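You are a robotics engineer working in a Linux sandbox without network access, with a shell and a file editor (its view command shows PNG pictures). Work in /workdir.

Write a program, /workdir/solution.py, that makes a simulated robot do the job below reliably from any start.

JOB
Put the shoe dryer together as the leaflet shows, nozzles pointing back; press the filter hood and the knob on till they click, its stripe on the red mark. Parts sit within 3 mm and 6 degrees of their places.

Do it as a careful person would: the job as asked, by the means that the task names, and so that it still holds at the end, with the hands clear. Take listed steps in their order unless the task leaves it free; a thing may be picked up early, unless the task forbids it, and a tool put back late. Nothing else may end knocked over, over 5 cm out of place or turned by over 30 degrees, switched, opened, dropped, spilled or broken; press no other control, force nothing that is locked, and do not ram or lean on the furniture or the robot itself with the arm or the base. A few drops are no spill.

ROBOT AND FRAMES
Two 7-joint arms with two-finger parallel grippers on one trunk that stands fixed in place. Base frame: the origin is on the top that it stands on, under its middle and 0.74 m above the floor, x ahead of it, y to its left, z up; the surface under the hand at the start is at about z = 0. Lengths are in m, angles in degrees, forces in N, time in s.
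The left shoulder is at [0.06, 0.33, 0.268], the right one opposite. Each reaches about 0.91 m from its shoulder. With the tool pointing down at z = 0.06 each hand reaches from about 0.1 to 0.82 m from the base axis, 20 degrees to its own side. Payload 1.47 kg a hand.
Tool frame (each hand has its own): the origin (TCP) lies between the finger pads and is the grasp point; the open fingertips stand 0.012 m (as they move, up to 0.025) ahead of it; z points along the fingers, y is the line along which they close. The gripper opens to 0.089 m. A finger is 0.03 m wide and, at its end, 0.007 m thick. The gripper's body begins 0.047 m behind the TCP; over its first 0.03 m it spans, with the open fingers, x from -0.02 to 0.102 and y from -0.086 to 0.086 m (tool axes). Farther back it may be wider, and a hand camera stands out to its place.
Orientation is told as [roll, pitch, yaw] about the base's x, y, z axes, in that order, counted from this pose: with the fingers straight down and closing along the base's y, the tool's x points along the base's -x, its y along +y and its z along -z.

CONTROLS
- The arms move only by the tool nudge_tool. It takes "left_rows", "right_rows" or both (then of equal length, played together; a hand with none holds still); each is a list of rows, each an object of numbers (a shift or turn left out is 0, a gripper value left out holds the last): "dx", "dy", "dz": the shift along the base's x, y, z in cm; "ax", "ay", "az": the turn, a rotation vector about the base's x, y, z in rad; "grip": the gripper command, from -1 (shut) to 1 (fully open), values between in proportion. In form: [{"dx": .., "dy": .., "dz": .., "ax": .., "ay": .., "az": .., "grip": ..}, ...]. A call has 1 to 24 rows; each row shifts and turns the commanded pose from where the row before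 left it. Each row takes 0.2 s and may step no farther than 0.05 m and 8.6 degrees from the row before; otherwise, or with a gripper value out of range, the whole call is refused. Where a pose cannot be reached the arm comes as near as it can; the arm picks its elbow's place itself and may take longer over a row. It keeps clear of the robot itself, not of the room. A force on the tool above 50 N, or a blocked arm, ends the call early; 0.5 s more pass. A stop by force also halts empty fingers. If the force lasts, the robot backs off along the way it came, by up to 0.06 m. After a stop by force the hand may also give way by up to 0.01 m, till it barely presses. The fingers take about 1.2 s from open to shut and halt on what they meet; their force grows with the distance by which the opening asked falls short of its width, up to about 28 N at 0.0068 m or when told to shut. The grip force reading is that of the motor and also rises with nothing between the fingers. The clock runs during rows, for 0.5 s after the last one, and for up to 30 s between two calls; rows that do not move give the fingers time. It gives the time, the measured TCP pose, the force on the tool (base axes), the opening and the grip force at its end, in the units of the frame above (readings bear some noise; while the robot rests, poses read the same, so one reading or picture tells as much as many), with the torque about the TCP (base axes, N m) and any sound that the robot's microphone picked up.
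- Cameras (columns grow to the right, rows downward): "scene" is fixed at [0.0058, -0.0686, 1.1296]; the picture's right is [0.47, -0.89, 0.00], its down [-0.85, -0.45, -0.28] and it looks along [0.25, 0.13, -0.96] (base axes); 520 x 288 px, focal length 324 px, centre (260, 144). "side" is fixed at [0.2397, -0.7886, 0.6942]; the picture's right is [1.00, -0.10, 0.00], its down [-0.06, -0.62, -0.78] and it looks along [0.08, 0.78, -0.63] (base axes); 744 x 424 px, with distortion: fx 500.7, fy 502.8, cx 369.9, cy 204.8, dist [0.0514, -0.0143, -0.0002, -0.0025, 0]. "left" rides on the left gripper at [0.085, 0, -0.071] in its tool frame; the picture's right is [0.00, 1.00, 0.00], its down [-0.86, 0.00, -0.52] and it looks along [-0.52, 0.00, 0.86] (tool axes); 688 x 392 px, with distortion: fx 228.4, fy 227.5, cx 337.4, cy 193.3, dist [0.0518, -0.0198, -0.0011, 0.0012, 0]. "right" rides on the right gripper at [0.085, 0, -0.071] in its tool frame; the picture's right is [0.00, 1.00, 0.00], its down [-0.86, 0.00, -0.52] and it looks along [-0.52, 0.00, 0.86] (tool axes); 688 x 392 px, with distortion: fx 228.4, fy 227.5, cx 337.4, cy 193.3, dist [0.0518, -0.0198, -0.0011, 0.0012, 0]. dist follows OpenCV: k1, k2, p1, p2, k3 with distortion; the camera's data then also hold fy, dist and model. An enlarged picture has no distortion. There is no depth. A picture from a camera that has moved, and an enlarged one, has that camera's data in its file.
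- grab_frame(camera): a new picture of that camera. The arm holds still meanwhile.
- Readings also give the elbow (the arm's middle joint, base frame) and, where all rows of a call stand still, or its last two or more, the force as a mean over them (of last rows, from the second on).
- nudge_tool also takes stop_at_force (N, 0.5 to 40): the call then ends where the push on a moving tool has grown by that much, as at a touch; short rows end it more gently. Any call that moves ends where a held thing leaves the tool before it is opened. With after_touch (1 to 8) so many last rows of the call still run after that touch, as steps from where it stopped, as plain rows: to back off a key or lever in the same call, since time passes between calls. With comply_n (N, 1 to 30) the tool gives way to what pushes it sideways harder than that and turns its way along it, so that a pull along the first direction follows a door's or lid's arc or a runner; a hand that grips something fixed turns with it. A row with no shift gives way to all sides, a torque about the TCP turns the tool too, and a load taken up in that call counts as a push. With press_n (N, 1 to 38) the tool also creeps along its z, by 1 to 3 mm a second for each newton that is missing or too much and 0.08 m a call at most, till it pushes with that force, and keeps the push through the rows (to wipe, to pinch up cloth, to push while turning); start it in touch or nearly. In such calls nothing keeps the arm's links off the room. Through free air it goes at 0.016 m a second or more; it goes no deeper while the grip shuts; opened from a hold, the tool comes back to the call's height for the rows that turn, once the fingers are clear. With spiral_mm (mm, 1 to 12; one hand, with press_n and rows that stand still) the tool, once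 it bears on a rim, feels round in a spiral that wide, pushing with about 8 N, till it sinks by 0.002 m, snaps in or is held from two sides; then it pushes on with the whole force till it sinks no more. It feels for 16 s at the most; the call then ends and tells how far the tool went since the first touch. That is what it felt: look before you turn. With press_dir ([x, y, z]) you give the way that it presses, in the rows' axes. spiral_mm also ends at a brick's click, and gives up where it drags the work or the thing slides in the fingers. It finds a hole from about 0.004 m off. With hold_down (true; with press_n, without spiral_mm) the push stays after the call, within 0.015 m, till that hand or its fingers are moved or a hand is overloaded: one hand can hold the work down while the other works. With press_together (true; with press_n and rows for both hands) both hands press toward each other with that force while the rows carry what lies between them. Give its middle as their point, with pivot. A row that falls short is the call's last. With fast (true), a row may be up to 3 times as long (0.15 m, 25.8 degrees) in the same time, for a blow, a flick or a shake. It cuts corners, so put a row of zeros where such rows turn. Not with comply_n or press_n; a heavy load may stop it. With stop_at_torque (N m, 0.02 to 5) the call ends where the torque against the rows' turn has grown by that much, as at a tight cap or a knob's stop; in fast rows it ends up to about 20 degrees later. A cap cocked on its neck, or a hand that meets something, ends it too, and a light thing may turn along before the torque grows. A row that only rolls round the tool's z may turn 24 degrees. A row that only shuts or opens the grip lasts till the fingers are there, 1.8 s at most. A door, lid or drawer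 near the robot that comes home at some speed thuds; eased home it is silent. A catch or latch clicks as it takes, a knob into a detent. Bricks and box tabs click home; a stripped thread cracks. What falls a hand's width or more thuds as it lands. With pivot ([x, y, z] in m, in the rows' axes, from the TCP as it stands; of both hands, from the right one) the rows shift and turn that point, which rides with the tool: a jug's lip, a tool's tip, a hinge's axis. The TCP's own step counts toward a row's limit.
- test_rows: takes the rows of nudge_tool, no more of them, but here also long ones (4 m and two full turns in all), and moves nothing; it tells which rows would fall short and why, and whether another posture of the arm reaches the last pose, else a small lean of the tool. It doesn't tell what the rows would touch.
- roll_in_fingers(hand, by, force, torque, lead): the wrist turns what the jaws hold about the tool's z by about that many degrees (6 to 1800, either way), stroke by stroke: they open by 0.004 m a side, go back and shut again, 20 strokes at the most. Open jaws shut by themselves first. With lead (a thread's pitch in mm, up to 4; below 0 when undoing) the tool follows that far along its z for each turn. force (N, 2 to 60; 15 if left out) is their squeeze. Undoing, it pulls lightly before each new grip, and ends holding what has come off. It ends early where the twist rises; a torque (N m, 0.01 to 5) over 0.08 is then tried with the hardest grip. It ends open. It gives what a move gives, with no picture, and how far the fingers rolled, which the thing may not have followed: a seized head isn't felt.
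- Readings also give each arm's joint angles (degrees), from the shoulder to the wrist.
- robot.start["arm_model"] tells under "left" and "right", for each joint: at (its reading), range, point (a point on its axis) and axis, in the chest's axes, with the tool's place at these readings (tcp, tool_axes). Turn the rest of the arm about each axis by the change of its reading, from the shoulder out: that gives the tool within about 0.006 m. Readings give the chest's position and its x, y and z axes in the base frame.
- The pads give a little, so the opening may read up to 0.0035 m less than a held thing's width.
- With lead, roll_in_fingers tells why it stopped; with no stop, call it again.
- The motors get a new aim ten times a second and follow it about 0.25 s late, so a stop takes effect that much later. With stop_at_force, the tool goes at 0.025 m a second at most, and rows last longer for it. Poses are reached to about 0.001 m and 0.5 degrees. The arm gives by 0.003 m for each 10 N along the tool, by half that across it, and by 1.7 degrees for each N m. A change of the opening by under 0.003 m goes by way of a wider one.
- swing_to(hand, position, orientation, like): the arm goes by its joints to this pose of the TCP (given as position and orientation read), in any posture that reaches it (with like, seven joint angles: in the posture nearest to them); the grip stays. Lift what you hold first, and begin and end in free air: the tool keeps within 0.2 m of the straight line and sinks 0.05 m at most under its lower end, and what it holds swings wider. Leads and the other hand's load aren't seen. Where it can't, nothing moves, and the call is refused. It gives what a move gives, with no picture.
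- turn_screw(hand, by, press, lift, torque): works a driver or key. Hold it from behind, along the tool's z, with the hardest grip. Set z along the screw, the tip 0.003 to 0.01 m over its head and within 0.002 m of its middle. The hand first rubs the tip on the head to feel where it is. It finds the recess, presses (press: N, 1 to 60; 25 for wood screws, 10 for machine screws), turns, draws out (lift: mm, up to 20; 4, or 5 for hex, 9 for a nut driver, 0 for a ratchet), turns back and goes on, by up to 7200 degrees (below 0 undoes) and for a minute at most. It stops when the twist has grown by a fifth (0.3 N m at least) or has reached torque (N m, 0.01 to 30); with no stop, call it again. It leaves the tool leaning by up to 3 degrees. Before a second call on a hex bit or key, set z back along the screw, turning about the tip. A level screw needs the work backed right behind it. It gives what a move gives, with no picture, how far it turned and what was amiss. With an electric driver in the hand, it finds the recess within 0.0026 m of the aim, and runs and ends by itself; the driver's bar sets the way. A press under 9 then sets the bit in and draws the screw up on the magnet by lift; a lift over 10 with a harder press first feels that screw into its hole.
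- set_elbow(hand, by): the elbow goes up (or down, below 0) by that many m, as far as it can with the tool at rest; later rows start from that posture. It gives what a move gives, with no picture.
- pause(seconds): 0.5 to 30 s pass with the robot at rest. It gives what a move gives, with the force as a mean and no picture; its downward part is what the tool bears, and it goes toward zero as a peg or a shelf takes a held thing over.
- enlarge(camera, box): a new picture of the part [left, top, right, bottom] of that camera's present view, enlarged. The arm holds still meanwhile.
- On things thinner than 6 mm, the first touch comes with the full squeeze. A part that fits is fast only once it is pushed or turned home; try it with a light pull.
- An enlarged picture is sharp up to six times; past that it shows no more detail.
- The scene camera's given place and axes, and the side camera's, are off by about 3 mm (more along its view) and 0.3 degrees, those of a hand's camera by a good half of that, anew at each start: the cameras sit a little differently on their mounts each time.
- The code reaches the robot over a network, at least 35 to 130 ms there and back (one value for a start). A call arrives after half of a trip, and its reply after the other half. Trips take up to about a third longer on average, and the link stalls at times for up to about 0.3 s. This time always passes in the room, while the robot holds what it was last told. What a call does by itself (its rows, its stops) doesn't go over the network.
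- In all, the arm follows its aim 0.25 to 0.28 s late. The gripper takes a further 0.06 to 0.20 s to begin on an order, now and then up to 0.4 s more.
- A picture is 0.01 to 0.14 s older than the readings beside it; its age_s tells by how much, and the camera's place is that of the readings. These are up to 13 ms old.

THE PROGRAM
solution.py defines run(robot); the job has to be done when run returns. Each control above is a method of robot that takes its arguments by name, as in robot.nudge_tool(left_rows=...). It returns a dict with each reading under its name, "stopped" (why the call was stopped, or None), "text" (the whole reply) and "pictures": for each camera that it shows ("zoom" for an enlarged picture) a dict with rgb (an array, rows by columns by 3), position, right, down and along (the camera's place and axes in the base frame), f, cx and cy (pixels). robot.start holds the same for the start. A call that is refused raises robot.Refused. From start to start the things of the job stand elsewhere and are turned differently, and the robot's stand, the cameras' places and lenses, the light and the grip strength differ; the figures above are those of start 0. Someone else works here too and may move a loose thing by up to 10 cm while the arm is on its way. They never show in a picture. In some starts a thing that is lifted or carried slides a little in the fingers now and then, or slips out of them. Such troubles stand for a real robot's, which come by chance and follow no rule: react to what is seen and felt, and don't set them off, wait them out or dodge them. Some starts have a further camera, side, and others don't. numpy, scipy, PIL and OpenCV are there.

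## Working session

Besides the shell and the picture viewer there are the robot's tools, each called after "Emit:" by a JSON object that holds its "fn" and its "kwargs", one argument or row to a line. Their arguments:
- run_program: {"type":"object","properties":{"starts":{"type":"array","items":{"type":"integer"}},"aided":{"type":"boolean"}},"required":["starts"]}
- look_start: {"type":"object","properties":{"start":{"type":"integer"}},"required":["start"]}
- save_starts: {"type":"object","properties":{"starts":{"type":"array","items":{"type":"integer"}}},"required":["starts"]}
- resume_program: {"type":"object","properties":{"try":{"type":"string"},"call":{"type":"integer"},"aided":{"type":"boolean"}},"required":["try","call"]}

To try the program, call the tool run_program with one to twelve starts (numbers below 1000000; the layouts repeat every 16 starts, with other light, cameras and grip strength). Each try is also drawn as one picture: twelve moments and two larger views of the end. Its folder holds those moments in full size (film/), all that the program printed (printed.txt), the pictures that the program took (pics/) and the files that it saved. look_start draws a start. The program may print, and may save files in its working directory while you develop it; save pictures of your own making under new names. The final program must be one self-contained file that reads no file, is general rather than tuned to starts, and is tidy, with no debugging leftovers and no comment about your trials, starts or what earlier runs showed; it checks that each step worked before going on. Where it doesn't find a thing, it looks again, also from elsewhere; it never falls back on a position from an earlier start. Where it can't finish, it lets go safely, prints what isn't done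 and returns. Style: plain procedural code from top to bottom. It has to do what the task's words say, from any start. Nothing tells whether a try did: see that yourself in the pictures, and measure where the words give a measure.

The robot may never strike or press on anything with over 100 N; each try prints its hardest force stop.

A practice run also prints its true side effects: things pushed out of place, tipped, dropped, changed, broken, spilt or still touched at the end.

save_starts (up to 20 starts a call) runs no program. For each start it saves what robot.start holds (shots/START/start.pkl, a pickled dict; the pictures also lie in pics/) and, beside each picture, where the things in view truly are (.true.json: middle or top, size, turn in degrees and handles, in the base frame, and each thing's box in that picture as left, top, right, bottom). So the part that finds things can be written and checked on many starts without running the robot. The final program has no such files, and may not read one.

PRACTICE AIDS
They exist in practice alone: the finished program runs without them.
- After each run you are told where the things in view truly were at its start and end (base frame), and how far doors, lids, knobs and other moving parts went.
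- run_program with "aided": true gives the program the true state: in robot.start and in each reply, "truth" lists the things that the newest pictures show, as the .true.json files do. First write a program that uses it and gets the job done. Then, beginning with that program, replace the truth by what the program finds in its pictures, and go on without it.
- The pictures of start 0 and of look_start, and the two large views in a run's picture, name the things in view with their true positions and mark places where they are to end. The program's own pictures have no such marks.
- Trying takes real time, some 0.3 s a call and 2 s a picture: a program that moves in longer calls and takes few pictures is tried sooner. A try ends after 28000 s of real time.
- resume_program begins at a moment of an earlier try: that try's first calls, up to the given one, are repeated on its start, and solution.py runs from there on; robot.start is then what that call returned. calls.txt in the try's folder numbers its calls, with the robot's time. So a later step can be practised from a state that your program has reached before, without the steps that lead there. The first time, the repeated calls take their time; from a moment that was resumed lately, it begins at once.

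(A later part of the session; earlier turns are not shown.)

```bash
cd /workdir; cat src/f_job.py src/dev_tools.py
```

```text
# ---------------------------------------------------------------- the survey

PARTS = [(NOZZLE, 4), (LONG_TUBE, 2), (SHORT_TUBE, 2), (HOOD, 1), (FILTER, 1), (CARTRIDGE, 1), (KNOB, 1)]


def wide_shots(views):
    """Pictures from camera places (x, y, z, yaw, pitch) that are given for the left hand and mirrored for the right."""
    shots = []
    for hand in SIDE:
        set_opening(hand, FULL_OPENING)
        for x, y, z, yaw, pitch in views:
            R = pointing_down(yaw * SIDE[hand], pitch)
            if travel(hand, pose((x, y * SIDE[hand], z) - R @ S.mount[hand][:3, 3], R)):
                shots.append(take_shot(hand))
                sort_colours(shots[-1])
        park(hand)
    return shots


def middle_of(thing):
    return moved(thing.pose, thing.kind.middle)


def search(shots, kind, count, hints):
    """Add up to so many things of a kind to those that are known."""
    region = cv2.resize(ground(S.things, (4,))[0], map_shape(4)[::-1], interpolation=cv2.INTER_NEAREST) == 0
    region[:, :(NEAR_EDGE - MAP_CORNER[0]) // 4] = False
    found = []
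    for T in [hint.pose for hint in hints if hint.kind is kind] + guesses(
            shots, kind, np.eye(4), count + (2 if kind is BASE else 10), region):
        best = sorted(shots, key=lambda shot: -seen_edges(shot, kind, T, S.things).count
                      / norm(eye(shot)[:3, 3] - T[:3, 3]) ** 2)[:4]
        T = fit_standing(best, kind, T, S.things, 12)
        others = S.things + [SimpleNamespace(kind=hint.kind, pose=T @ hint.place) for hint in hints if hint.place is not None]
        doubts = sum(other is kind and norm(at - T[:3, 3]) < 15 for other, at in S.refuted)
        found.append((likeness(best, kind, T, others)[0] - 0.12 * doubts,
                      SimpleNamespace(kind=kind, pose=T, place=None, hand=None)))
    taken = []  #dev
    for score, thing in sorted(found, key=lambda item: -item[0]):
        if all(norm(middle_of(thing) - middle_of(other)) > 25 for other in S.things):
            taken.append(round(float(score), 2))  #dev
            if count and score > (0.22 if kind is BASE else 0.38):
                S.things.append(thing)
                count -= 1
                taken.append(dev_error(thing))  #dev
    log('search', kind.name, taken[:11])  #dev


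def missing():
    counts = [(kind, count - sum(thing.kind is kind for thing in S.things)) for kind, count in PARTS]
    return [(kind, count) for kind, count in counts if count]


def survey():
    """Find the base, the loose parts and the room that other things take."""
    DEV.tag = 'survey'  #dev
    shots = wide_shots([(330, 440, 550, 180, 28), (280, 450, 540, 90, 20), (360, 150, 550, 180, 28), (150, 80, 500, 240, 25)])
    S.wall = far_edge(shots)
    shots += wide_shots([(S.wall - 170, 380, 500, 180, 10), (S.wall - 170, 80, 500, 180, 10)])
    known, S.things = S.things, []
    search(shots, BASE, 1, known)
    if not S.things:
        S.things = known
        raise Trouble("the base is not to be seen")
    S.base = S.things[0]
    S.things += [thing for thing in known if thing.place is not None]
    move_base(S.base.pose)
    loose = [thing for thing in known if thing.place is None]
    for kind, count in missing():
        search(shots, kind, count, loose)
    S.clutter = clutter_map(shots, S.things)
    if missing():
        log('MISSING', [(k.name, c) for k, c in missing()])  #dev
        shots += wide_shots([(220, 560, 430, 120, 10), (430, 480, 430, 220, 10), (S.wall - 220, 230, 450, 140, 0),
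                             (260, 170, 430, 150, 10)])
        for kind, count in missing():
            search(shots, kind, count, loose)
        S.clutter = clutter_map(shots, S.things)
    log('wall', S.wall, 'found', len(S.things))  #dev
    return shots


def move_base(T):
    S.base.pose = T
    for thing in S.things:
        if thing.place is not None:
            thing.pose = T @ thing.place


def calibrate(hand, survey_shots):
    """Look at the base from several sides to learn where it is and how this hand's camera sits."""
    DEV.tag = 'calibrate'  #dev
    shots = [shot for shot in survey_shots if shot.hand == hand]
    for yaw, pitch, distance in ((180, 25, 360), (100, 0, 320), (260, 0, 320), (180, -10, 300)):
        T = viewpoint(hand, middle_of(S.base), distance, yaw, pitch)
        if strain(hand, T) < 6 and travel(hand, T):
            shots.append(take_shot(hand, surroundings(S.base.pose, BASE, 5)))
    park(hand)
    move_base(fit(shots, BASE, S.base.pose, but(S.base), (8, 4, 2.5, 1.5, 1.5), calibrate=True))
    log('calibrated', hand, len(shots), show(S.mount_error[hand]).tolist(), dev_error(S.base), [round(float(likeness([s], BASE, S.base.pose, but(S.base))[0]), 2) for s in shots])  #dev


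# ---------------------------------------------------------------- handling one part

def top_of(thing):
    return moved(thing.pose, thing.kind.corners)[:, 2].max()


def go_to(hand, T):
    if not travel(hand, T):
        S.failed.append((hand, T))
        raise Trouble(f"the {hand} hand didn't get to where it should")


def still_held(thing):
    thing.pose = tool(thing.hand) @ thing.held
    need(abs(opening(thing.hand) - thing.width) < 5, f"the {thing.kind.name} slipped from the fingers")


def pick(move):
    """Look at a part from close by and take it. Tells whether it lay as planned; if not, it's left there."""
    thing, hand, grasp, kind = move.thing, move.hand, move.grasp, move.thing.kind
    DEV.tag = 'pick ' + kind.name  #dev
    maps, planned = ground(but(thing), (2, 6, 14)), thing.pose @ grasp.pose
    wide = min(grasp.width + WIDE_SLACK, FULL_OPENING)
    roomy = crowding(moved(planned, hand_points(grasp.width + 5, wide)), maps) < crowding(moved(planned, grasp.points), maps) + 2
    above = top_of(thing) + 45 - planned[2, 3]
    set_opening(hand, wide if roomy else grasp.width + SLACK)
    go_to(hand, raised(planned, above))
    shot = take_shot(hand, surroundings(thing.pose, kind, 25))
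    seen = fit_standing([shot], kind, thing.pose, but(thing), 8)
    log('look', show(inv(thing.pose) @ seen)[[0, 1, 5]], *likeness([shot], kind, seen, but(thing)), 'roomy', roomy, dev_error(thing, seen))  #dev
    if likeness([shot], kind, seen, but(thing))[0] < 0.33:
        S.refuted.append((kind, thing.pose[:3, 3]))
        raise Trouble(f"the {kind.name} is not where it was seen")
    thing.pose, T = seen, seen @ grasp.pose
    if norm(apart(planned, T)[0]) > 12 or norm(apart(planned, T)[1]) > 20:
        return False
    if not (glide(hand, raised(T, above - 15)) and glide(hand, raised(T, 8), touch=6) and glide(hand, T, touch=6)
            and norm(apart(tool(hand), T)[0]) < 3):
        log('blocked', *apart(T, tool(hand)))  #dev
        S.failed.append((hand, T))
        raise Trouble(f"the way to the {kind.name} is blocked")
    set_opening(hand, 0)
    shot = take_shot(hand, surroundings(thing.pose, kind, 10))
    thing.pose = fit([shot], kind, thing.pose, but(thing), (3, 1.5, 1), (1, 1, 0, 0, 0, 1))
    score = likeness([shot], kind, thing.pose, but(thing))[0]
    log('closed', opening(hand), S.readings[hand + '_grip_force'], show(inv(seen) @ thing.pose)[[0, 1, 5]], score, dev_error(thing))  #dev
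    if abs(opening(hand) - grasp.width) > 5:
        set_opening(hand, grasp.width + SLACK)
        raise Trouble(f"the fingers missed the {kind.name}")
    thing.hand, thing.grasp, thing.held, thing.width = hand, grasp, inv(tool(hand)) @ thing.pose, opening(hand)
    glide(hand, raised(tool(hand), 25))
    still_held(thing)
    return True


def between_pads(hand):
    """A frame in the middle of the grip whose y is the closing direction and whose z points down."""
    T = tool(hand)
    across = unit(np.cross(T[:3, 1], (0, 0, -1)))
    return pose(moved(T, (0, 0, 12)), np.c_[across, T[:3, 1], np.cross(across, T[:3, 1])])


def measure_held(thing):
    """See how a part sits in the fingers: it may have slid or tipped between the pads."""
    hand, kind = thing.hand, thing.kind
    still_held(thing)
    shots, others, pads = [take_shot(hand, surroundings(thing.pose, kind, 14))], but(thing), between_pads(hand)
    options = [(likeness(shots, kind, thing.pose, others)[0], thing.pose)]
    for tips, freedom, doubt in (((0,), (0.4, 0, 4, 0, 0.6, 0), 0.05), ((0, -9, 9), (2, 0.3, 3, 0, 5, 1), 0.11)):
        for T in (pads @ twist((0, 0, drop, 0, tip, 0)) @ inv(pads) @ thing.pose for drop in (0, 4, 8, 12) for tip in tips):
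            T = fit(shots, kind, T, others, (5, 2.5, 1.5, 1), freedom, pads)
            options.append((likeness(shots, kind, T, others)[0] - doubt, T))
    old = thing.pose  #dev
    thing.pose = max(options, key=lambda option: option[0])[1]
    thing.held = inv(tool(hand)) @ thing.pose
    log('held', options[0][0], max(o[0] for o in options[1:5]), max(o[0] for o in options[5:]), 'SLID' if old is not thing.pose else '', show(inv(pads) @ thing.pose @ inv(old) @ pads) if old is not thing.pose else '', opening(hand), dev_error(thing))  #dev


def gap_above(thing, goal):
    still_held(thing)
    return thing.pose[2, 3] - goal[2, 3]


def lower(thing, goal, entry):
    """Let a held part down into its place until it bears. Tells how far above the place that is."""
    hand, T = thing.hand, goal @ inv(thing.held)
    if glide(hand, raised(T, entry + 12), touch=6) and glide(hand, raised(T, entry + 4), touch=6):
        if glide(hand, raised(T, max(entry - 5, 2)), 2, touch=6):
            glide(hand, raised(T, -6), 2, touch=5)
    log('  lowered', *dev_state(hand, T))  #dev
    return gap_above(thing, goal)


def let_go(thing):
    hand, thing.hand = thing.hand, None
    set_opening(hand, min(max(thing.width, thing.grasp.width) + SLACK, FULL_OPENING))
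    log('  open', S.readings[hand + '_contact_force'])  #dev
    need(rise(hand, top_of(thing) + 50), "the hand can't get clear")


def set_down(thing, to):
    """Stand a held part on the table."""
    DEV.tag = 'set down ' + thing.kind.name  #dev
    go_to(thing.hand, raised(to @ inv(thing.held), 30))
    measure_held(thing)
    gap = lower(thing, to, 0)
    if abs(gap) > 5:
        S.clutter = np.maximum(S.clutter, height_map([thing]))
        raise Trouble(f"the {thing.kind.name} didn't come down on the table")
    let_go(thing)


def find_base(hand, around):
    shots = [take_shot(hand), take_shot(hand, around)]
    seen = fit(shots, BASE, S.base.pose, but(S.base), (5, 2.5, 1.5, 1))
    log('base', show(inv(S.base.pose) @ seen)[[0, 1, 5]], *likeness(shots, BASE, seen, but(S.base)), dev_error(S.base, seen))  #dev
    need(likeness(shots, BASE, seen, but(S.base))[0] > 0.25, "the base is not where it was")
    move_base(seen)
    return shots


def seat_for(thing, place, shots):
    """Where a part has to go. A nozzle follows its tube, which has some play in its socket."""
    goal = S.base.pose @ place
    if thing.kind is NOZZLE:
        tube = min(but(thing, S.base), key=lambda other: norm((other.pose[:3, 3] - goal[:3, 3])[:2]))
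        seen = fit(shots, tube.kind, tube.pose, but(tube), (4, 2, 1.5, 1), (1.5, 1.5, 0, 0, 0, 3))
        log('tube', show(inv(tube.pose) @ seen)[[0, 1, 5]], *likeness(shots, tube.kind, seen, but(tube)))  #dev
        goal = seen @ inv(tube.pose) @ goal
    return goal


def insert(thing, place):
    """Carry a held part to its place on the base, set it in and let go."""
    hand, kind = thing.hand, thing.kind
    DEV.tag = 'insert ' + kind.name  #dev
    go_to(hand, raised(S.base.pose @ place @ inv(thing.held), kind.entry + 25))
    for attempt in range(4):
        measure_held(thing)
        goal = seat_for(thing, place, find_base(hand, surroundings(S.base.pose @ place, kind, 25)))
        S.clicked = False
        gap = lower(thing, goal, kind.entry)
        if gap > 2.5 and kind.entry + 3 > gap and not S.clicked:
            glide(hand, raised(goal @ inv(thing.held), -6), 1, touch=12)
            gap = gap_above(thing, goal)
            log('  pushed', *dev_state(hand, goal @ inv(thing.held)))  #dev
        if attempt and abs(gap - kind.entry) < 4:
            command("nudge_tool", **{hand + "_rows": [{"dz": 0}] * 8}, press_n=10, press_dir=[0, 0, -1], spiral_mm=4)
            log('  spiral', *dev_state(hand, goal @ inv(thing.held)))  #dev
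        if kind in CLICKING and not S.clicked and gap < 6:
            glide(hand, raised(goal @ inv(thing.held), -9), 1, touch=17)
            log('  clicked', S.clicked, *dev_state(hand, goal @ inv(thing.held)))  #dev
        measure_held(thing)
        shift, spin = apart(goal, thing.pose)
        log('  seat', shift, spin, S.clicked)  #dev
        if S.clicked or norm(shift[:2]) < 3.5 and abs(shift[2]) < 2.5 and norm(spin) < 5:
            thing.place, thing.pose = place, goal
            let_go(thing)
            thing.clicked = S.clicked
            return
        need(glide(hand, raised(tool(hand), kind.entry + 25 - shift[2])), f"the {kind.name} is stuck")
    raise Trouble(f"the {kind.name} doesn't go into its place")


def press_home(thing, hand):
    """Press on a part's top with shut fingers until it clicks."""
    DEV.tag = 'press ' + thing.kind.name  #dev
    maps, points = ground(but(thing), (2, 6, 14)), hand_points(0, 0)
    tops = [pose((*middle_of(thing)[:2], top_of(thing) + tips_ahead(0)), pointing_down(yaw)) for yaw in range(0, 360, 30)]
    T = min(tops, key=lambda top: crowding(moved(top, points), maps) + strain(hand, top))
    set_opening(hand, 0)
    go_to(hand, raised(T, 30))
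    S.clicked = False
    for force in (20, 36):
        if not S.clicked and glide(hand, raised(T, 10), touch=6):
            glide(hand, raised(T, -16), 1.5, touch=force)
            log('  top press', force, S.clicked, *dev_state(hand, T))  #dev
    rise(hand, T[2, 3] + 40)
    thing.clicked = S.clicked
    set_opening(hand, FULL_OPENING)


def check(thing, hand):
    """Make sure by eye that a part sits in its place."""
    DEV.tag = 'check ' + thing.kind.name  #dev
    shots = find_base(hand, surroundings(thing.pose, thing.kind, 25))[1:]
    seen = fit(shots, thing.kind, thing.pose, but(thing), (5, 2.5, 1.5, 1), (3, 3, 1.5, 1.5, 1.5, 6))
    shift, spin = apart(thing.pose, seen)
    score = likeness(shots, thing.kind, seen, but(thing))[0]
    log('check', show(inv(thing.pose) @ seen), score, dev_error(thing))  #dev
    if score < 0.2 or norm(shift) > 4 or norm(spin[:2] if thing.kind is CARTRIDGE else spin) > 6:
        thing.place = None
        raise Trouble(f"the {thing.kind.name} doesn't sit in its place")


# ---------------------------------------------------------------- the job

CLICKING = (HOOD, KNOB)
INNER, OUTER = SOCKETS[1:3], SOCKETS[::3]
STEPS = [(FILTER, [level(*TRAY, DECK)]), (HOOD, [level(*TRAY, DECK)]), (CARTRIDGE, [level(*WELL, DECK)]),
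         (KNOB, [level(*DIAL, DECK)]), (LONG_TUBE, [level(*at, DECK) for at in INNER]),
         (SHORT_TUBE, [level(*at, DECK) for at in OUTER]),
         (NOZZLE, [level(*at, DECK + SHORT_TUBE.shoulder) for at in OUTER]),
         (NOZZLE, [level(*at, DECK + LONG_TUBE.shoulder) for at in INNER])]


def open_steps():
    """The leaflet's steps that are still to do, each with its empty places."""
    steps = [(kind, [place for place in places if not any(
        thing.kind is kind and thing.place is not None and norm(apart(thing.place, place)[0]) < 1 for thing in S.things)])
        for kind, places in STEPS]
    return [(kind, places) for kind, places in steps if places]


def awkwardness(thing):
    """How hard a loose part would be to take with the whole dryer standing beside it."""
    dryer = [SimpleNamespace(kind=kind, pose=S.base.pose @ place) for kind, places in STEPS for place in places]
    maps = ground([S.base] + dryer, (2, 6, 14))
    return min(effort(hand, grasp, thing.pose, maps) for grasp in grasps(thing.kind) for hand in SIDE)


def choose_move(kind, places):
    """The next move: the most awkward part that has an easy way goes first."""
    things = sorted((thing for thing in S.things if thing.kind is kind and thing.place is None), key=awkwardness)
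    need(things, f"no {kind.name} is to be seen")
    goals = [S.base.pose @ place for place in places]
    options = [move for thing in things[::-1] for move in moves(thing, goals, False) if move.cost < 12]
    for hard in (False, True):
        if hard:
            options = sorted((move for thing in things for move in moves(thing, goals, True)), key=lambda move: move.cost)
        for move in options[:30]:
            park(other_hand(move.hand))
            ends = [at @ move.grasp.pose for at in (move.thing.pose, move.to)]
            if all(in_reach(move.hand, raised(T, by)) for T in ends for by in (0, 100)):
                return move
            log('  out of reach', move.hand, move.cost, move.grasp.lean)  #dev
    raise Trouble(f"there is no way to take the {kind.name}")


def advance(kind, places):
    """Make the next move of a step."""
    move = choose_move(kind, places)
    thing = move.thing
    log('====', kind.name, move.hand, 'cost', move.cost, 'lean', move.grasp.lean, 'width', move.grasp.width, 'final', move.final, thing.pose[:2, 3])  #dev
    place = inv(S.base.pose) @ move.to
    if not pick(move):
        return
    if not move.final:
        return set_down(thing, move.to)
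    insert(thing, place)
    if kind in CLICKING and not thing.clicked:
        press_home(thing, move.hand)
    check(thing, move.hand)


def clear_hands():
    """Put down what the hands hold, and take them out of the way."""
    for hand in SIDE:
        thing = load_of(hand)
        if thing and abs(opening(hand) - thing.width) < 5:
            park(other_hand(hand))
            grasp = SimpleNamespace(pose=inv(thing.held), points=thing.grasp.points, cost=0)
            maps = ground(but(thing), (2, 6, 14))
            spots = [level(*spot, 0, yaw) for spot in free_spots(thing) for yaw in range(0, 360, 30)]
            set_down(thing, min(spots, key=lambda at: effort(hand, grasp, at, maps)))
        elif thing:
            thing.hand = None
    for hand in SIDE:
        rise(hand, 300)
        park(hand)


def run(robot):
    S.robot, S.readings = robot, robot.start
    S.mount = {hand: inv(tool(hand)) @ camera_pose(robot.start["pictures"][hand]) for hand in SIDE}
    S.mount_error = {hand: np.eye(4) for hand in SIDE}
    S.things, S.failed, S.refuted, S.clicked = [], [], [], False
    S.wall, S.clutter = 560, np.full(map_shape(2), TALLEST, np.float32)
    for hand in SIDE:
        rise(hand, TRAVEL_HEIGHT)
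    for hand in list(SIDE) + ["left"]:
        if norm(apart(tool(hand), parking(hand))[0]) > 10:
            swing(hand, parking(hand))
    calibrated = False
    try:  #dev
      for attempt in range(6):
        try:
            clear_hands()
            shots = survey()
            for hand in () if calibrated else SIDE:
                calibrate(hand, shots)
            calibrated = True
            for _ in range(30):
                if open_steps():
                    advance(*open_steps()[0])
            break
        except Trouble as trouble:
            print("Trouble:", trouble)
            log('TROUBLE', trouble)  #dev
      clear_hands()
      for kind, places in open_steps():
        print(f"Not done: {len(places)} x {kind.name}")
      dev_final()  #dev
    finally:  #dev
        dev_save()  #dev
import pickle, time
np.set_printoptions(precision=1, suppress=True, linewidth=220)
DEV = SimpleNamespace(shots=[], calls=0, tag='', notes=[], truth=None, file=None, first=None)
def log(*a):
    if not hasattr(S, 'robot'): return
    if DEV.file is None: DEV.file = open('log.txt', 'w', buffering=1)
    a = [round(float(v), 2) if isinstance(v, (float, np.floating)) else v for v in a]
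    print('[%d %.0fs]' % (DEV.calls, S.readings['t']), *a, file=DEV.file)
def dev_call(name, arguments, reply):
    DEV.calls += 1
    if reply.get('truth'):
        DEV.truth = reply['truth']; DEV.notes.append((DEV.calls, DEV.tag, DEV.truth))
    extra = [l for l in reply['text'].split('\n') if not any(l.startswith(k) for k in ('t:', 'left_', 'right_', 'chest', 'head', 'left joints', 'right joints', 'stops so far'))]
    text = ' | '.join(extra).replace("the force on the tool changed by as much as was asked; the commanded pose now lies on the row's line, as far along as the tool got", 'touch')
    if name not in ('enlarge', 'test_rows') and (extra or reply['stopped']): log('  ', name, text[:260])
def dev_shot(shot):
    shot.tag = DEV.tag; shot.call = DEV.calls; shot.index = len(DEV.shots); shot.truth = DEV.truth
    keep = {k: v for k, v in vars(shot).items() if k not in ('smooth', 'fingers', 'rgb')}
    keep['jpg'] = cv2.imencode('.jpg', shot.rgb[..., ::-1], [cv2.IMWRITE_JPEG_QUALITY, 97, cv2.IMWRITE_JPEG_SAMPLING_FACTOR, cv2.IMWRITE_JPEG_SAMPLING_FACTOR_444])[1]
    keep['things'] = [dict(kind=t.kind.name, pose=t.pose, place=t.place, held=getattr(t, "held", None), hand=t.hand) for t in getattr(S, 'things', [])]
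    DEV.shots.append(keep)
def dev_save():
    pickle.dump(dict(shots=DEV.shots, notes=DEV.notes, truth=S.robot.start.get('truth'), error=getattr(S, 'mount_error', None), mount=getattr(S, 'mount', None), wall=getattr(S, 'wall', None),
                     clutter=S.clutter.astype(np.int16) if hasattr(S, 'clutter') else None), open('shots.pkl', 'wb'))
def show(T):
    return np.r_[T[:3, 3], Rotation.from_matrix(T[:3, :3]).as_euler('xyz', degrees=True)].round(2)
NAMES = {'base': 'shoe dryer base', 'short tube': 'short air tube', 'long tube': 'long air tube', 'nozzle': 'shoe nozzle', 'filter': 'air filter', 'cartridge': 'scent cartridge', 'filter hood': 'filter hood', 'knob': 'timer knob'}
def dev_error(thing, T=None):
    if not DEV.truth: return ''
    T = thing.pose if T is None else T
    pts = moved(T, thing.kind.corners); m = moved(T, thing.kind.middle)
    ts = [t for t in (DEV.truth['things'] if isinstance(DEV.truth, dict) else DEV.truth) if t['name'] == NAMES[thing.kind.name]]
    if not ts: return 'E?'
    t = min(ts, key=lambda t: norm(1000 * np.array(t['centre']) - m)); sym = thing.kind.symmetry
    return 'E(%d %d %d|%d%s)' % (*(m - 1000 * np.array(t['centre'])).round(), round((show(T)[5] - t['yaw'] + sym / 2) % sym - sym / 2), ' tilt%d' % t['tilt'] if t['tilt'] else '')
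def dev_state(hand, T):
    d, w = apart(T, tool(hand))
    return 'off', d.round(1), 'F', S.readings[hand + '_contact_force'], S.readings[hand + '_torque'], round(opening(hand), 1)
def dev_final():
    if S.robot.start.get('truth') is None or not hasattr(S, 'base'): return
    command('grab_frame', camera='scene')
```

```bash
cd /workdir; cat build.sh; ls dev runs | head -100; cat dev/lib.py; cat dev/ev.py; cat dev/v.py; cat dev/lg.sh
```

```text
#!/bin/bash
# usage: build.sh file...   (dev build)
cd /workdir/src; cat "$@" dev_tools.py > ../solution.py; cd ..; python -c "import time;t=time.time();import solution;print('ok',round(time.time()-t,2))"
dev:
base_par.pkl
base_par2.pkl
base_par4.pkl
ev.py
ex1.py
ex2.py
ex3.py
ex4.py
ex_common.py
g_base.py
g_base2.py
g_base3.py
g_base4.py
g_base5.py
g_noz.py
g_noz0.py
g_parts.py
geo.py
geo0.py
ik.py
lg.sh
lib.py
mont.py
noz_par.pkl
t_cal.py
t_fing.py
t_held.py
t_mount.py
t_plan.py
t_pose.py
t_post.py
t_search.py
v.py
v1.py

runs:
002_start0
003_start0
004_start0
005_start2
006_start2
007_start4
008_start4
009_start16
009_start17
009_start18
009_start19
009_start20
009_start21
009_start22
009_start23
010_start4
011_start4
012_start0
012_start2
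012_start3
012_start4
013_start4
014_start0
014_start1
014_start2
014_start3
014_start5
014_start6
import sys,pickle,re,time,glob
sys.path.insert(0,'/workdir/dev')
from mont import mont
import numpy as np, cv2
from types import SimpleNamespace
ALL=('a_models.py','b_arm.py','c_eyes.py','d_search.py','e_plan.py','f_job.py')
def source(*files):
    return ''.join(open('/workdir/src/'+f).read() for f in (files or ALL)+('dev_tools.py',))
def load(run,g):
    d=pickle.load(open(glob.glob(f'/workdir/runs/{run}')[0]+'/shots.pkl','rb'))
    d['shots']=[SimpleNamespace(**s) for s in d['shots']]
    K={k.name:k for k in (g[n] for n in 'BASE FILTER HOOD CARTRIDGE KNOB LONG_TUBE SHORT_TUBE NOZZLE'.split())}
    for s in d['shots']:
        if hasattr(s,'jpg'): s.rgb=np.ascontiguousarray(cv2.imdecode(s.jpg,1)[...,::-1])
        s.smooth={}; s.fingers=g['finger_pieces'](s.opening)
        s.things=[SimpleNamespace(**{**t,'kind':K[t['kind']]}) for t in getattr(s,'things',[])]
    S=g['S']; S.mount_error=d['error']; S.mount=d.get('mount'); S.wall=d.get('wall'); S.failed=[]; S.refuted=[]
    if d.get('clutter') is not None: S.clutter=d['clutter'].astype(np.float32)
    return d
def gam(im,g=0.7):
    return (255*(im/255.)**g).astype(np.uint8)
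def true_things(truth,g):
    K={'shoe dryer base':'BASE','short air tube':'SHORT_TUBE','long air tube':'LONG_TUBE','shoe nozzle':'NOZZLE','air filter':'FILTER','scent cartridge':'CARTRIDGE','filter hood':'HOOD','timer knob':'KNOB'}
    out=[]
    for t in truth:
        if t['name'] in K:
            k=g[K[t['name']]]; c=np.array(t['centre'])*1000
            out.append((k,g['level'](c[0],c[1],round(t['foot_top_z'][0]*1000),t['yaw'])@g['level'](0,-21 if k is g['NOZZLE'] else 0)))
    return out
def err(kind,T,TT,g):
    best=None
    for k,U in TT:
        if k is kind:
            d,w=g['apart'](U,T); a=(w[2]+kind.symmetry/2)%kind.symmetry-kind.symmetry/2
            e=(round(float(np.hypot(*d[:2])),1),round(float(a),1))
            if best is None or e[0]<best[0]: best=e
    return best
def overlay(s,items,g,gamma=0.7,step=1):
    im=gam(s.rgb,gamma).copy()
    for kind,T,others,col in items:
        e=g['seen_edges'](s,kind,T,others)
        for p in e.pixels[::step]: cv2.circle(im,(int(round(p[0]*16)),int(round(p[1]*16))),12,col,-1,cv2.LINE_AA,4)
    cv2.putText(im,f'{s.call} {s.tag}',(5,15),0,0.5,(255,255,0),1)
    return im
def true_pose(s,thing,g):
    """truth for an upright thing"""
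    ts=[t for t in (s.truth or []) if t['name']==g['NAMES'][thing.kind.name]]
    if not ts: return None,None
    m=g['moved'](thing.pose,thing.kind.middle)
    t=min(ts,key=lambda t:np.linalg.norm(1000*np.array(t['centre'])-m)); c=1000*np.array(t['centre'])
    sym=thing.kind.symmetry; y0=g['show'](thing.pose)[5]; yaw=y0+(t['yaw']-y0+sym/2)%sym-sym/2
    T=g['level'](c[0],c[1],c[2]-t['size'][2]*500,yaw)@g['level'](0,-21 if thing.kind.name=='nozzle' else 0)
    return T,t
import sys,glob,re,pickle,numpy as np
# summary of runs: anomalies from the log, and true motions of loose things
for d in sorted(glob.glob(f'/workdir/runs/{sys.argv[1]}*'),key=lambda d:int(d.split('start')[1])):
    L=open(d+'/log.txt').read().split('\n')
    print('###',d.split('/')[-1],L[-2][:14])
    cur=''
    for l in L:
        if '====' in l: cur=l.split('====')[1].split('cost')[0].strip()
        f=l.split('] ',1)[-1]
        odd=any(k in l for k in ('TROUBLE','SLID','refused','blocked','spiral','top press','MISSING','pop','thud','final False','clicked','left the')) or ('stopped' in l and 'touch' not in l) or ('pushed' in l and 'hood' not in cur)
        m=re.search(r'hit (\d+)',l)
        if m and int(m.group(1))>0 and int(l[1:].split()[0])>40: odd=True
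        m=re.match(r'(look|check) \[.*?\] ([-\d.]+)',f)
        if m and float(m.group(2))<0.5: odd=True
        m=re.match(r'base \[.*?\] ([-\d.]+)',f)
        if m and float(m.group(1))<0.36: odd=True
        m=re.search(r'E\((-?\d+) (-?\d+) (-?\d+)\|(-?\d+)',l)
        if m and not f.startswith('search') and (max(abs(int(m.group(1))),abs(int(m.group(2))))>2 or abs(int(m.group(4)))>2 and 'cartridge' not in cur): odd=True
        if odd: print('  ',cur[:16].ljust(16),re.sub(r' +',' ',l)[:int(sys.argv[2]) if len(sys.argv)>2 else 150])
from lib import *
exec(source())
d=load(sys.argv[1],globals()); calls=[int(c) for c in sys.argv[2].split(',')]
ims=[]
for c in calls:
    s=min(d['shots'],key=lambda s:abs(s.call-c)); S.things=s.things
    items=[(t.kind,t.pose,but(t),(255,0,255) if t.hand else (0,255,0)) for t in s.things] if len(sys.argv)<4 else []
    ims.append(overlay(s,items,globals()))
mont(ims,2 if len(ims)<7 else 3,'/workdir/pics/m.png')
#!/bin/bash
# lg.sh run from to
awk -v a=$2 -v b=$3 '{c=substr($1,2)+0; if (c>=a && c<=b) print}' /workdir/runs/$1/log.txt | tr -s ' ' | cut -c1-${4:-170}
```

View /workdir/start0/pics/000_side.png

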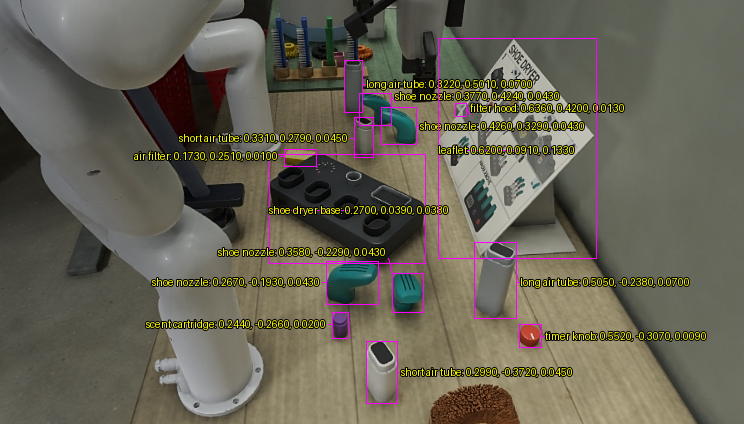

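```bash
cd /workdir; cat runs/014_start2/log.txt | cut -c1-230 | head -220
```

```text
[7 14s]   travel left h 420 stops 1 hit 0 [-17. -60. -10. 132.   3.  82. -24.]
[10 16s]   travel left h 444 stops 1 hit 0 [ -35.  -22.  -11.  102.   11.  114. -132.]
[13 21s]   travel left h 445 stops 1 hit 0 [ 25. -47.  13. 127.  -6.  77.  36.]
[16 26s]   travel left h 400 stops 1 hit 900 [ 68. -17.  17. 105. -11. 111. 141.]
[19 30s]   travel left h 400 stops 1 hit 100 [-20. -40.  -5. 119.  -3. 101. -24.]
[22 37s]   travel right h 420 stops 1 hit 0 [-17. -60. -10. 132.   3.  82. -24.]
[25 39s]   travel right h 444 stops 1 hit 0 [ -35.  -22.  -11.  102.   11.  114. -132.]
[28 43s]   travel right h 444 stops 1 hit 0 [ 25. -47.  13. 127.  -6.  77.  36.]
[31 48s]   travel right h 449 stops 1 hit 800 [ 73. -13.  13.  94. -13. 120. 141.]
[35 54s]   travel right h 400 stops 1 hit 100 [-20. -40.  -5. 119.  -3. 101. -24.]
[38 61s]   travel left h 415 stops 1 hit 0 [ -0. -13.  -6. 102.  -0.  81.  -6.]
[41 64s]   travel left h 415 stops 1 hit 0 [-23.   1.  56.  88.  -7.  83.  33.]
[44 68s]   travel left h 415 stops 1 hit 0 [-20. -40.  -5. 119.  -3. 101. -24.]
[47 74s]   travel right h 415 stops 1 hit 0 [ -0. -13.  -6. 102.  -0.  80.  -6.]
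[50 76s]   travel right h 415 stops 1 hit 0 [-24.   1.  57.  88.  -7.  83.  33.]
[53 80s]   travel right h 415 stops 1 hit 0 [-20. -40.  -5. 119.  -3. 101. -24.]
[55 84s] search base [0.46, 'E(0 1 2|0)', 0.13, 0.12]
[55 84s] search nozzle [0.76, 'E(-1 0 -1|1)', 0.67, 'E(-1 -1 -1|0)', 0.57, 'E(2 0 -1|-1)', 0.54, 'E(2 0 -1|-1)', 0.15, 0.14, 0.13]
[55 84s] search long tube [0.67, 'E(0 1 -1|-1)', 0.52, 'E(0 -3 -1|-12)', 0.39, 0.33, 0.3, 0.21, 0.19, 0.14, 0.13]
[55 84s] search short tube [0.74, 'E(-1 0 -1|-1)', 0.55, 'E(1 -1 -1|0)', 0.41, 0.29, 0.23, 0.23, 0.18, 0.16, 0.15]
[55 84s] search filter hood [0.68, 'E(1 1 -1|0)', 0.31, 0.22, 0.1, 0.1, 0.09, 0.09, 0.07, 0.06, 0.06]
[55 84s] search filter [0.84, 'E(1 0 0|0)', 0.12, 0.1, 0.08, 0.08, 0.06, 0.04, 0.03, 0.03]
[55 84s] search cartridge [0.75, 'E(1 0 0|-7)', 0.29]
[55 84s] search knob [0.86, 'E(1 0 0|1)', 0.32, 0.32, 0.3, 0.29, 0.24, 0.21, 0.17, 0.17, 0.08]
[55 84s] wall 744 found 13
[55 84s]   travel left h 298 stops 1 hit 0 [ 42. -19.  16. 130. -19.  56.  66.]
[58 114s]   travel left h 243 stops 1 hit 0 [ 60.   8.  -7. 105.   1.  67. -27.]
[61 118s]   travel left h 242 stops 1 hit 0 [ 40. -15.  -0. 130.  -0.  65. 120.]
[64 123s]   travel left h 285 stops 1 hit 0 [41. 14. -4. 89.  7. 85. 36.]
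[69 130s]   travel left h 260 stops 1 hit 0 [-20. -40.  -5. 119.  -3. 101. -24.]
[72 136s] calibrated left 10 [-0.59, 0.16, -4.56, -0.22, -0.02, 0.14] E(0 0 2|0) [0.52, 0.58, 0.48, 0.53, 0.28, 0.43, 0.93, 0.73, 0.74, 0.63]
[72 136s]   travel right h 297 stops 1 hit 0 [ 45. -21.  12. 132. -20.  56.  66.]
[75 141s]   travel right h 242 stops 1 hit 0 [ 31. -16.   7. 131.   2.  65. 117.]
[78 144s]   travel right h 242 stops 1 hit 0 [ 53.   6.  -0. 107.   0.  67. -27.]
[81 149s]   travel right h 285 stops 1 hit 0 [36. 13.  1. 91.  6. 85. 36.]
[86 156s]   travel right h 261 stops 1 hit 0 [-20. -40.  -5. 119.  -3. 101. -24.]
[89 161s] calibrated right 10 [-0.29, 0.69, -2.16, 0.15, 0.14, 0.05] E(1 0 2|0) [0.53, 0.66, 0.55, 0.58, 0.4, 0.4, 0.94, 0.79, 0.78, 0.7]
[93 161s] ==== filter left cost 7.71 lean -30 width 70 final True [133.5 226.5]
[94 165s]   travel left h 190 stops 1 hit 0 [ 41. -42.   2. 158.   6.  94.   9.]
[98 170s] look [-0.7  0.3  0.5] 0.87 770 roomy True E(0 0 0|0)
[103 176s] closed 69.9 27.3 [-0.4  0.3  0.2] 0.81 E(0 0 0|1)
[104 178s]   travel left h 158 stops 1 hit 0 [  29.  -32.   28.  164.  -21.   29. -108.]
[109 186s] held 0.93 0.88 0.82   69.9 E(0 0 0|1)
[111 186s] base [-0.1  0.1  0.4] 0.48 1912 E(1 0 2|0)
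[115 194s]    nudge_tool stopped in row 6 (left hand): touch
[115 194s]   lowered off [ 0.  -0.5  0.2] F [-0.7, -0.2, 1.5] [0.02, 0.01, -0.02] 69.9
[116 194s] held 0.93 0.89 0.83   69.9 E(0 0 0|0)
[116 194s]   seat [-0.1 -0.5  0.2] [-0.   0.1 -0. ] False
[117 196s]   open [-0.3, -0.7, 0.7]
[120 197s] base [-0.1 -0.4 -0. ] 0.33 2667 E(0 0 2|0)
[120 197s] check [-0.2  0.5  0.2  0.8  0.1 -0.2] 0.96 E(0 0 0|0)
[120 197s]   travel left h 175 stops 1 hit 0 [-20. -40.  -5. 119.  -3. 101. -24.]
[127 204s] ==== filter hood right cost 14.95 lean -20 width 83 final True [112.8   8.8]
[128 206s]   travel right h 169 stops 1 hit 0 [ 58.  -9.  14. 136.  17.  69.  36.]
[132 211s] look [-0.3  1.5  0.1] 0.87 672 roomy True E(0 0 -1|0)
[137 219s] closed 82.8 27.2 [0.1 0.  0. ] 0.84 E(1 0 -1|0)
[138 220s]   travel right h 149 stops 1 hit 0 [ 45.  17.   8. 109.  15.  68.  45.]
[143 228s] held 0.87 0.82 0.77   82.8 E(0 0 0|0)
[145 228s] base [ 0.4 -0.2 -0.4] 0.59 1545 E(0 0 2|0)
[149 236s]    nudge_tool heard: snap | stopped in row 10 (right hand): touch
[149 236s]   lowered off [-0.1  0.1  0.3] F [1.0, 0.9, -2.7] [0.04, -0.03, 0.02] 82.8
[150 236s] held 0.91 0.86 0.8   82.8 E(0 0 0|0)
[150 236s]   seat [-0.1  0.1  0.3] [-0.   0.  -0.2] True
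[151 238s]   open [-0.4, -0.4, 0.2]
[154 240s] base [-0.1 -0.2  0. ] 0.69 1306 E(0 0 2|0)
[154 240s] check [-0.1 -0.1  0.3 -0.  -0.  -0.3] 0.92 E(0 0 -1|0)
[154 240s]   travel right h 181 stops 1 hit 0 [-20. -40.  -5. 119.  -3. 101. -24.]
[161 246s] ==== cartridge left cost 0.12 lean 0 width 25 final True [469.6 -13.8]
[162 248s]   travel left h 184 stops 1 hit -0 [  40.   15.    0.  106.   -0.   59. -153.]
[166 254s] look [-0.3 -0.6  7.5] 0.42 110 roomy True E(0 0 0|1)
[171 262s] closed 25.2 27.1 [-0.   0.5 -0. ] 0.2 E(0 0 0|0)
[172 263s]   travel left h 168 stops 1 hit -0 [ 45.  -4.   9. 132.   1.  52.  54.]
[177 272s] held 0.47 0.42 0.36   25.2 E(0 0 0|0)
[179 272s] base [-0.4  0.   0. ] 0.77 1544 E(0 0 2|0)
[183 280s]    nudge_tool stopped in row 8 (left hand): touch
[183 280s]   lowered off [ 0.1 -0.5 -0.1] F [0.2, 0.7, 0.9] [0.0, 0.04, 0.01] 25.2
[184 280s] held 0.4 0.35 0.34   25.2 E(0 0 0|0)
[184 280s]   seat [ 0.1 -0.5 -0.1] [-0.  -0.   0.1] False
[185 282s]   open [0.6, 0.1, 0.4]
[188 284s] base [-0.   0.1  0. ] 0.73 1561 E(0 0 2|0)
[188 284s] check [-0.9  0.4  0.5  0.  -0.1 -1.2] 0.58 E(0 0 0|0)
[188 284s]   travel left h 195 stops 1 hit 0 [-20. -40.  -5. 119.  -3. 101. -24.]
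[195 290s] ==== knob right cost 0.13 lean 0 width 34 final True [216.8 -66.6]
[196 292s]   travel right h 187 stops 1 hit 0 [  53.  -30.    6.  152.    3.   58. -129.]
[200 298s] look [-0.5 -0.8 -2.6] 0.87 116 roomy True E(1 0 0|-1)
[205 305s] closed 34.2 28.7 [ 0.4 -1.  -0.1] 0.53 E(1 0 0|-1)
[206 306s]   travel right h 128 stops 1 hit 0 [ 40. -16.   3. 152.   1.  45. -18.]
[211 314s] held 0.42 0.48 0.47 SLID [-0.1 -0.   0.9  0.   0.1  0. ] 34.2 E(-1 -1 -2|-1)
[213 314s] base [0.4 0.5 0. ] 0.73 1097 E(1 0 2|0)
[217 321s]    nudge_tool stopped in row 5 (right hand): touch
[217 321s]   lowered off [-1.  -0.7  0.2] F [-1.1, -0.2, 0.6] [0.02, 0.01, 0.01] 34.2
[218 324s]    nudge_tool heard: snap
[218 324s]   clicked True off [-0.1  1.2 -4. ] F [-8.3, -3.8, 13.6] [-0.09, 0.14, -0.07] 33.8
[219 324s] held 0.01 0.39 0.37 SLID [-0.  -0.  -4.6 -0.  -0.   0. ] 33.8 E(1 1 1|-6)
[219 324s]   seat [-0.1  1.1  0.6] [-0.2  0.   0.2] True
[220 327s]   open [-0.3, -0.6, 0.7]
[223 328s] base [ 0.1 -0.1 -0. ] 0.7 1173 E(1 0 2|0)
[223 328s] check [ 0.4 -0.1 -0.9  0.1 -0.   4. ] 0.83 E(1 0 0|-6)
[223 328s]   travel right h 193 stops 1 hit -0 [-20. -40.  -5. 119.  -3. 101. -24.]
[230 336s] ==== long tube left cost 0.11 lean 0 width 34 final True [519.9 309.1]
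[231 338s]   travel left h 183 stops 1 hit 0 [ 38.   1. -36. 123.   1.  56. -12.]
[234 341s] look [ 2.8  0.1 12.1] 0.68 417 roomy True E(0 0 -1|0)
[239 349s] closed 34.1 27.9 [-0.1  0.3  0.4] 0.67 E(0 0 -1|1)
[240 351s]   travel left h 246 stops 1 hit 0 [  41.   -5.    1.  120.   -0.   66. -138.]
[245 359s] held 0.81 0.77 0.71   34.1 E(0 0 0|0)
[247 359s] base [-0.2 -0.3  0. ] 0.72 2553 E(0 0 2|0)
[251 368s]    nudge_tool stopped in row 11 (left hand): touch
[251 368s]   lowered off [ 0.8 -0.1 -0.1] F [-0.8, -0.6, 0.9] [-0.01, 0.02, 0.0] 34.1
[252 368s] held 0.79 0.74 0.69   34.1 E(1 0 -1|0)
[252 368s]   seat [ 0.4  0.1 -0.1] [ 0.1  0.2 -0.1] False
[253 370s]   open [-0.2, -0.1, 0.6]
[256 372s] base [-0.1  0.3  0.1] 0.73 2550 E(0 0 2|0)
[256 372s] check [-0.2 -0.2 -0.5 -0.3  0.  -0.3] 0.87 E(0 0 -1|0)
[256 372s]   travel left h 245 stops 1 hit 0 [-20. -40.  -5. 119.  -3. 101. -24.]
[262 377s] ==== long tube right cost 0.14 lean 0 width 34 final True [ 405.9 -300.6]
[263 379s]   travel right h 183 stops 1 hit 0 [  3. -21.   2. 145.   1.  56.  75.]
[266 383s] look [ 0.3 -1.2  0.6] 0.8 436 roomy True E(1 0 -1|0)
[271 391s] closed 34.1 27.8 [ 0.5  0.1 -0.3] 0.73 E(0 1 -1|-1)
[272 392s]   travel right h 245 stops 1 hit 0 [  27.   -7.   14.  121.    2.   65. -141.]
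[277 402s] held 0.73 0.68 0.71   34.1 E(0 0 0|-1)
[279 402s] base [-0.2 -0.3 -0.1] 0.72 2111 E(0 0 2|0)
[283 410s]    nudge_tool stopped in row 11 (right hand): touch
[283 410s]   lowered off [ 0.4 -0.2 -0.2] F [-0.7, -2.3, 0.3] [-0.24, 0.05, 0.02] 34.1
[284 410s] held 0.65 0.69 0.71 SLID [-0.6  0.4 -0.3  0.   0.5 -0.4] 34.1 E(1 0 -1|0)
[284 410s]   seat [-0.   0.4  0.1] [0.1 0.5 0.2] False
[285 413s]   open [-0.1, 0.8, 0.5]
[288 414s] base [0.2 0.1 0. ] 0.75 2104 E(0 0 2|0)
[288 414s] check [-0.  -0.   0.1 -0.2 -0.   0.6] 0.86 E(0 0 -1|-1)
[288 414s]   travel right h 245 stops 1 hit 0 [-20. -40.  -5. 119.  -3. 101. -24.]
[294 420s] ==== short tube left cost 5.22 lean -30 width 48 final True [189.4 325.8]
[295 422s]   travel left h 183 stops 1 hit 0 [-12. -41.  -0. 159.   7.  92.  12.]
[299 426s] look [-1.   1.2  1.8] 0.64 345 roomy True E(0 -1 -1|2)
[304 434s] closed 48.6 27.0 [-0.9 -0.1 -0.2] 0.45 E(-1 -1 -1|2)
[305 436s]   travel left h 199 stops 1 hit 0 [ 25. -20.  -4. 147.  37.  48.  87.]
[310 442s] held 0.57 0.52 0.45   48.6 E(0 -2 0|2)
[312 442s] base [-0.6 -0.2  0.1] 0.57 1035 E(0 1 2|0)
[315 448s]    nudge_tool stopped in row 6 (left hand): touch
[315 448s]   lowered off [ 0.3  0.3 19.8] F [0.4, -0.7, -0.3] [-0.03, 0.03, -0.02] 48.6
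[316 450s]    nudge_tool stopped in row 11 (left hand): touch
[316 450s]   pushed off [ 0.5 -0.7 16.6] F [-0.3, -1.1, 1.5] [-0.08, 0.02, 0.01] 48.1
[317 450s] held 0.54 0.5 0.43   48.1 E(1 -1 0|2 tilt1)
[317 450s]   seat [ 0.3 -0.7 16.6] [-0.   0.1 -0.1] False
[319 452s] held 0.57 0.56 0.49   48.1 E(1 -1 -1|2)
[321 452s] base [-0.1  0.  -0. ] 0.55 1013 E(0 1 2|0)
[325 461s]    nudge_tool stopped in row 10 (left hand): touch
[325 461s]   lowered off [ 0.2 -1.1  0.3] F [0.4, -4.2, -0.9] [-0.27, -0.01, 0.07] 48.1
[326 461s] held 0.49 0.49 0.42   48.1 E(0 -1 0|1 tilt1)
[326 461s]   seat [ 0.1 -1.2  0.3] [-0.1  0.1  0.1] False
[327 463s]   open [0.2, -0.5, 0.3]
[330 465s] base [ 0.  -0.4 -0.1] 0.52 1120 E(0 1 2|0)
[330 465s] check [-0.1 -0.1  0.1 -0.  -0.4 -0.4] 0.84 E(0 1 -1|0)
[330 465s]   travel left h 195 stops 1 hit 0 [-20. -40.  -5. 119.  -3. 101. -24.]
[336 470s] ==== short tube right cost 0.44 lean 0 width 48 final True [ 496.6 -401.8]
[337 472s]   travel right h 183 stops 1 hit 0 [  27.   -3.  -36.  127.   -2.   55. -153.]
[341 478s] look [2.2 0.9 0.7] 0.86 346 roomy True E(1 0 -1|0)
[346 486s] closed 47.9 27.7 [0.4 0.3 0.1] 0.77 E(1 0 -1|0)
[347 488s]   travel right h 194 stops 1 hit 0 [ 34. -13.  -1. 137.  -0.  56. 123.]
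[352 498s] held 0.7 0.7 0.64 SLID [-0.1  0.   0.4  0.  -0.2  0. ] 47.9 E(0 1 -1|0)
[354 498s] base [0.6 0.5 0.1] 0.68 1020 E(0 0 2|0)
[358 507s]    nudge_tool stopped in row 11 (right hand): touch
[358 507s]   lowered off [ 0.   0.1 -0. ] F [-1.7, 2.6, 0.3] [0.07, 0.09, 0.03] 47.9
[359 507s] held 0.65 0.62 0.63   47.9 E(0 0 -1|0)
[359 507s]   seat [-0.2  0.7 -0. ] [0.5 0.2 0.1] False
[360 509s]   open [-0.3, 1.2, 0.7]
[363 511s] base [ 0.2  0.2 -0.1] 0.6 1240 E(1 0 2|0)
[363 511s] check [-0.4 -0.2  0.1 -0.1  0.3  0.4] 0.88 E(0 0 -1|0)
[367 511s] ==== nozzle right cost 3.03 lean -20 width 40 final True [ 178.4 -219.8]
[368 514s]   travel right h 204 stops 1 hit 0 [ 44. -45.   1. 156.  -1.  89.  -6.]
[373 521s] look [-0.5 -0.3 -0.6] 0.87 463 roomy True E(0 -1 -1|0)
[378 530s] closed 39.1 27.2 [-0.3  0.3 -0. ] 0.64 E(0 0 -1|0)
[379 531s]   travel right h 250 stops 1 hit 0 [  22.  -30.   15.  146.   -6.   46. -141.]
[384 540s] held 0.61 0.58 0.63 SLID [-0.7 -0.5 -0.2 -0.1 -0.3  0.3] 39.1 E(1 0 0|0)
[386 540s] base [ 0.1  0.2 -0. ] 0.53 1064 E(1 0 2|0)
[386 540s] tube [-0.1 -0.6  0.3] 0.87 392
[390 548s]    nudge_tool stopped in row 7 (right hand): touch
[390 548s]   lowered off [ 0.9  0.6 -0.1] F [0.8, -0.6, 1.2] [-0.05, -0.02, 0.03] 39.1
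[391 548s] held 0.73 0.7 0.65   39.1 E(1 0 -1|0)
[391 548s]   seat [ 1.   0.8 -0.1] [ 0.2 -0.1 -0.3] False
[392 550s]   open [-0.1, 0.8, -0.4]
[395 552s] base [-0.1 -0.2  0. ] 0.56 1040 E(1 0 2|0)
[395 552s] check [-0.6  1.7 -0.1  0.3  0.   0.3] 0.91 E(0 0 -1|0)
[395 552s]   travel right h 265 stops 1 hit 0 [-20. -40.  -5. 119.  -3. 101. -24.]
[401 557s] ==== nozzle left cost 0.18 lean 0 width 40 final True [304. 234.]
[402 558s]   travel left h 204 stops 1 hit 0 [  18.  -42.    3.  156.    2.   66. -156.]
[406 565s] look [ 0.3 -0.9  1. ] 0.91 463 roomy True E(1 0 -1|0)
[411 574s] closed 39.9 27.7 [ 0.1 -0.3 -0.2] 0.69 E(1 0 -1|0)
[412 575s]   travel left h 220 stops 1 hit 0 [  29.  -13.    4.  132.    1.   61. -147.]
[417 583s] held 0.64 0.59 0.54   39.9 E(1 -1 -1|0)
[419 583s] base [-0.3 -0.3  0.1] 0.62 1396 E(0 0 2|0)
[419 583s] tube [-0.1 -0.3 -0.8] 0.89 294
[423 591s]    nudge_tool stopped in row 8 (left hand): touch
[423 591s]   lowered off [ 0.2 -0.6 -0.1] F [-0.7, 0.5, 0.3] [-0.03, -0.02, 0.01] 39.9
[424 591s] held 0.6 0.55 0.52   39.9 E(0 -1 -1|0)
[424 591s]   seat [ 0.3 -0.6 -0.1] [-0.  -0.1 -0. ] False
[425 593s]   open [0.5, 0.0, -0.3]
[428 595s] base [-0.1  0.  -0.1] 0.6 1367 E(0 0 2|0)
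[428 595s] check [ 0.8  1.4 -0.8  0.3 -0.2 -0.6] 0.9 E(0 0 -1|1)
[428 595s]   travel left h 265 stops 1 hit 0 [-20. -40.  -5. 119.  -3. 101. -24.]
[434 600s] ==== nozzle right cost 0.1 lean 0 width 40 final True [ 329.6 -384.1]
[435 602s]   travel right h 179 stops 2 hit 0 [-12. -38.   0. 158.   0.  60. -54.]
[441 608s] look [-1.2 -0.7 -1.1] 0.91 461 roomy True E(0 0 -1|0)
[446 617s] closed 39.8 27.2 [-2.   0.1  0.1] 0.57 E(1 -1 -1|0)
[447 619s]   travel right h 271 stops 2 hit 0 [  36.    3.   12.  106.   -0.   71. -132.]
[454 630s] held 0.54 0.52 0.59 SLID [-1.  -0.5  0.3  0.   1.  -0.2] 39.8 E(1 0 -2|0)
[456 630s] base [ 0.2 -0.2  0. ] 0.54 1517 E(0 0 2|0)
[456 630s] tube [-0.3  0.7 -0.3] 0.87 418
[460 638s]    nudge_tool stopped in row 8 (right hand): touch
[460 638s]   lowered off [-0.2  0.1 -0.8] F [0.6, -0.3, 1.3] [-0.07, -0.04, 0.0] 39.8
[461 638s] held 0.61 0.59 0.55   39.8 E(1 0 -2|1)
[461 638s]   seat [-0.1  0.1 -0.8] [-0.  -0.2 -0. ] False
[462 640s]   open [-0.9, -0.4, 1.1]
[465 642s] base [-0.   0.2 -0. ] 0.53 1527 E(0 0 2|0)
[465 642s] check [-0.   0.9 -0.4  0.2 -0.1 -0.6] 0.9 E(1 0 -1|1)
[465 642s]   travel right h 315 stops 1 hit 0 [-20. -40.  -5. 119.  -3. 101. -24.]
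[471 647s] ==== nozzle left cost 3.67 lean -10 width 40 final True [398.5 335.6]
[472 649s]   travel left h 204 stops 1 hit 0 [  -4.  -30.    6.  151.   -4.   51. -138.]
[476 655s] look [ 0.1 -0.8  0.9] 0.92 461 roomy True E(1 0 -1|0)
[481 663s] closed 40.0 27.4 [ 0.3 -0.2 -0.1] 0.78 E(0 0 -1|0)
[482 665s]   travel left h 380 stops 1 hit 0 [ -31.   -3.   82.   94.   -5.   80. -129.]
[487 673s] held 0.74 0.71 0.65   40.0 E(0 0 -1|0)
```

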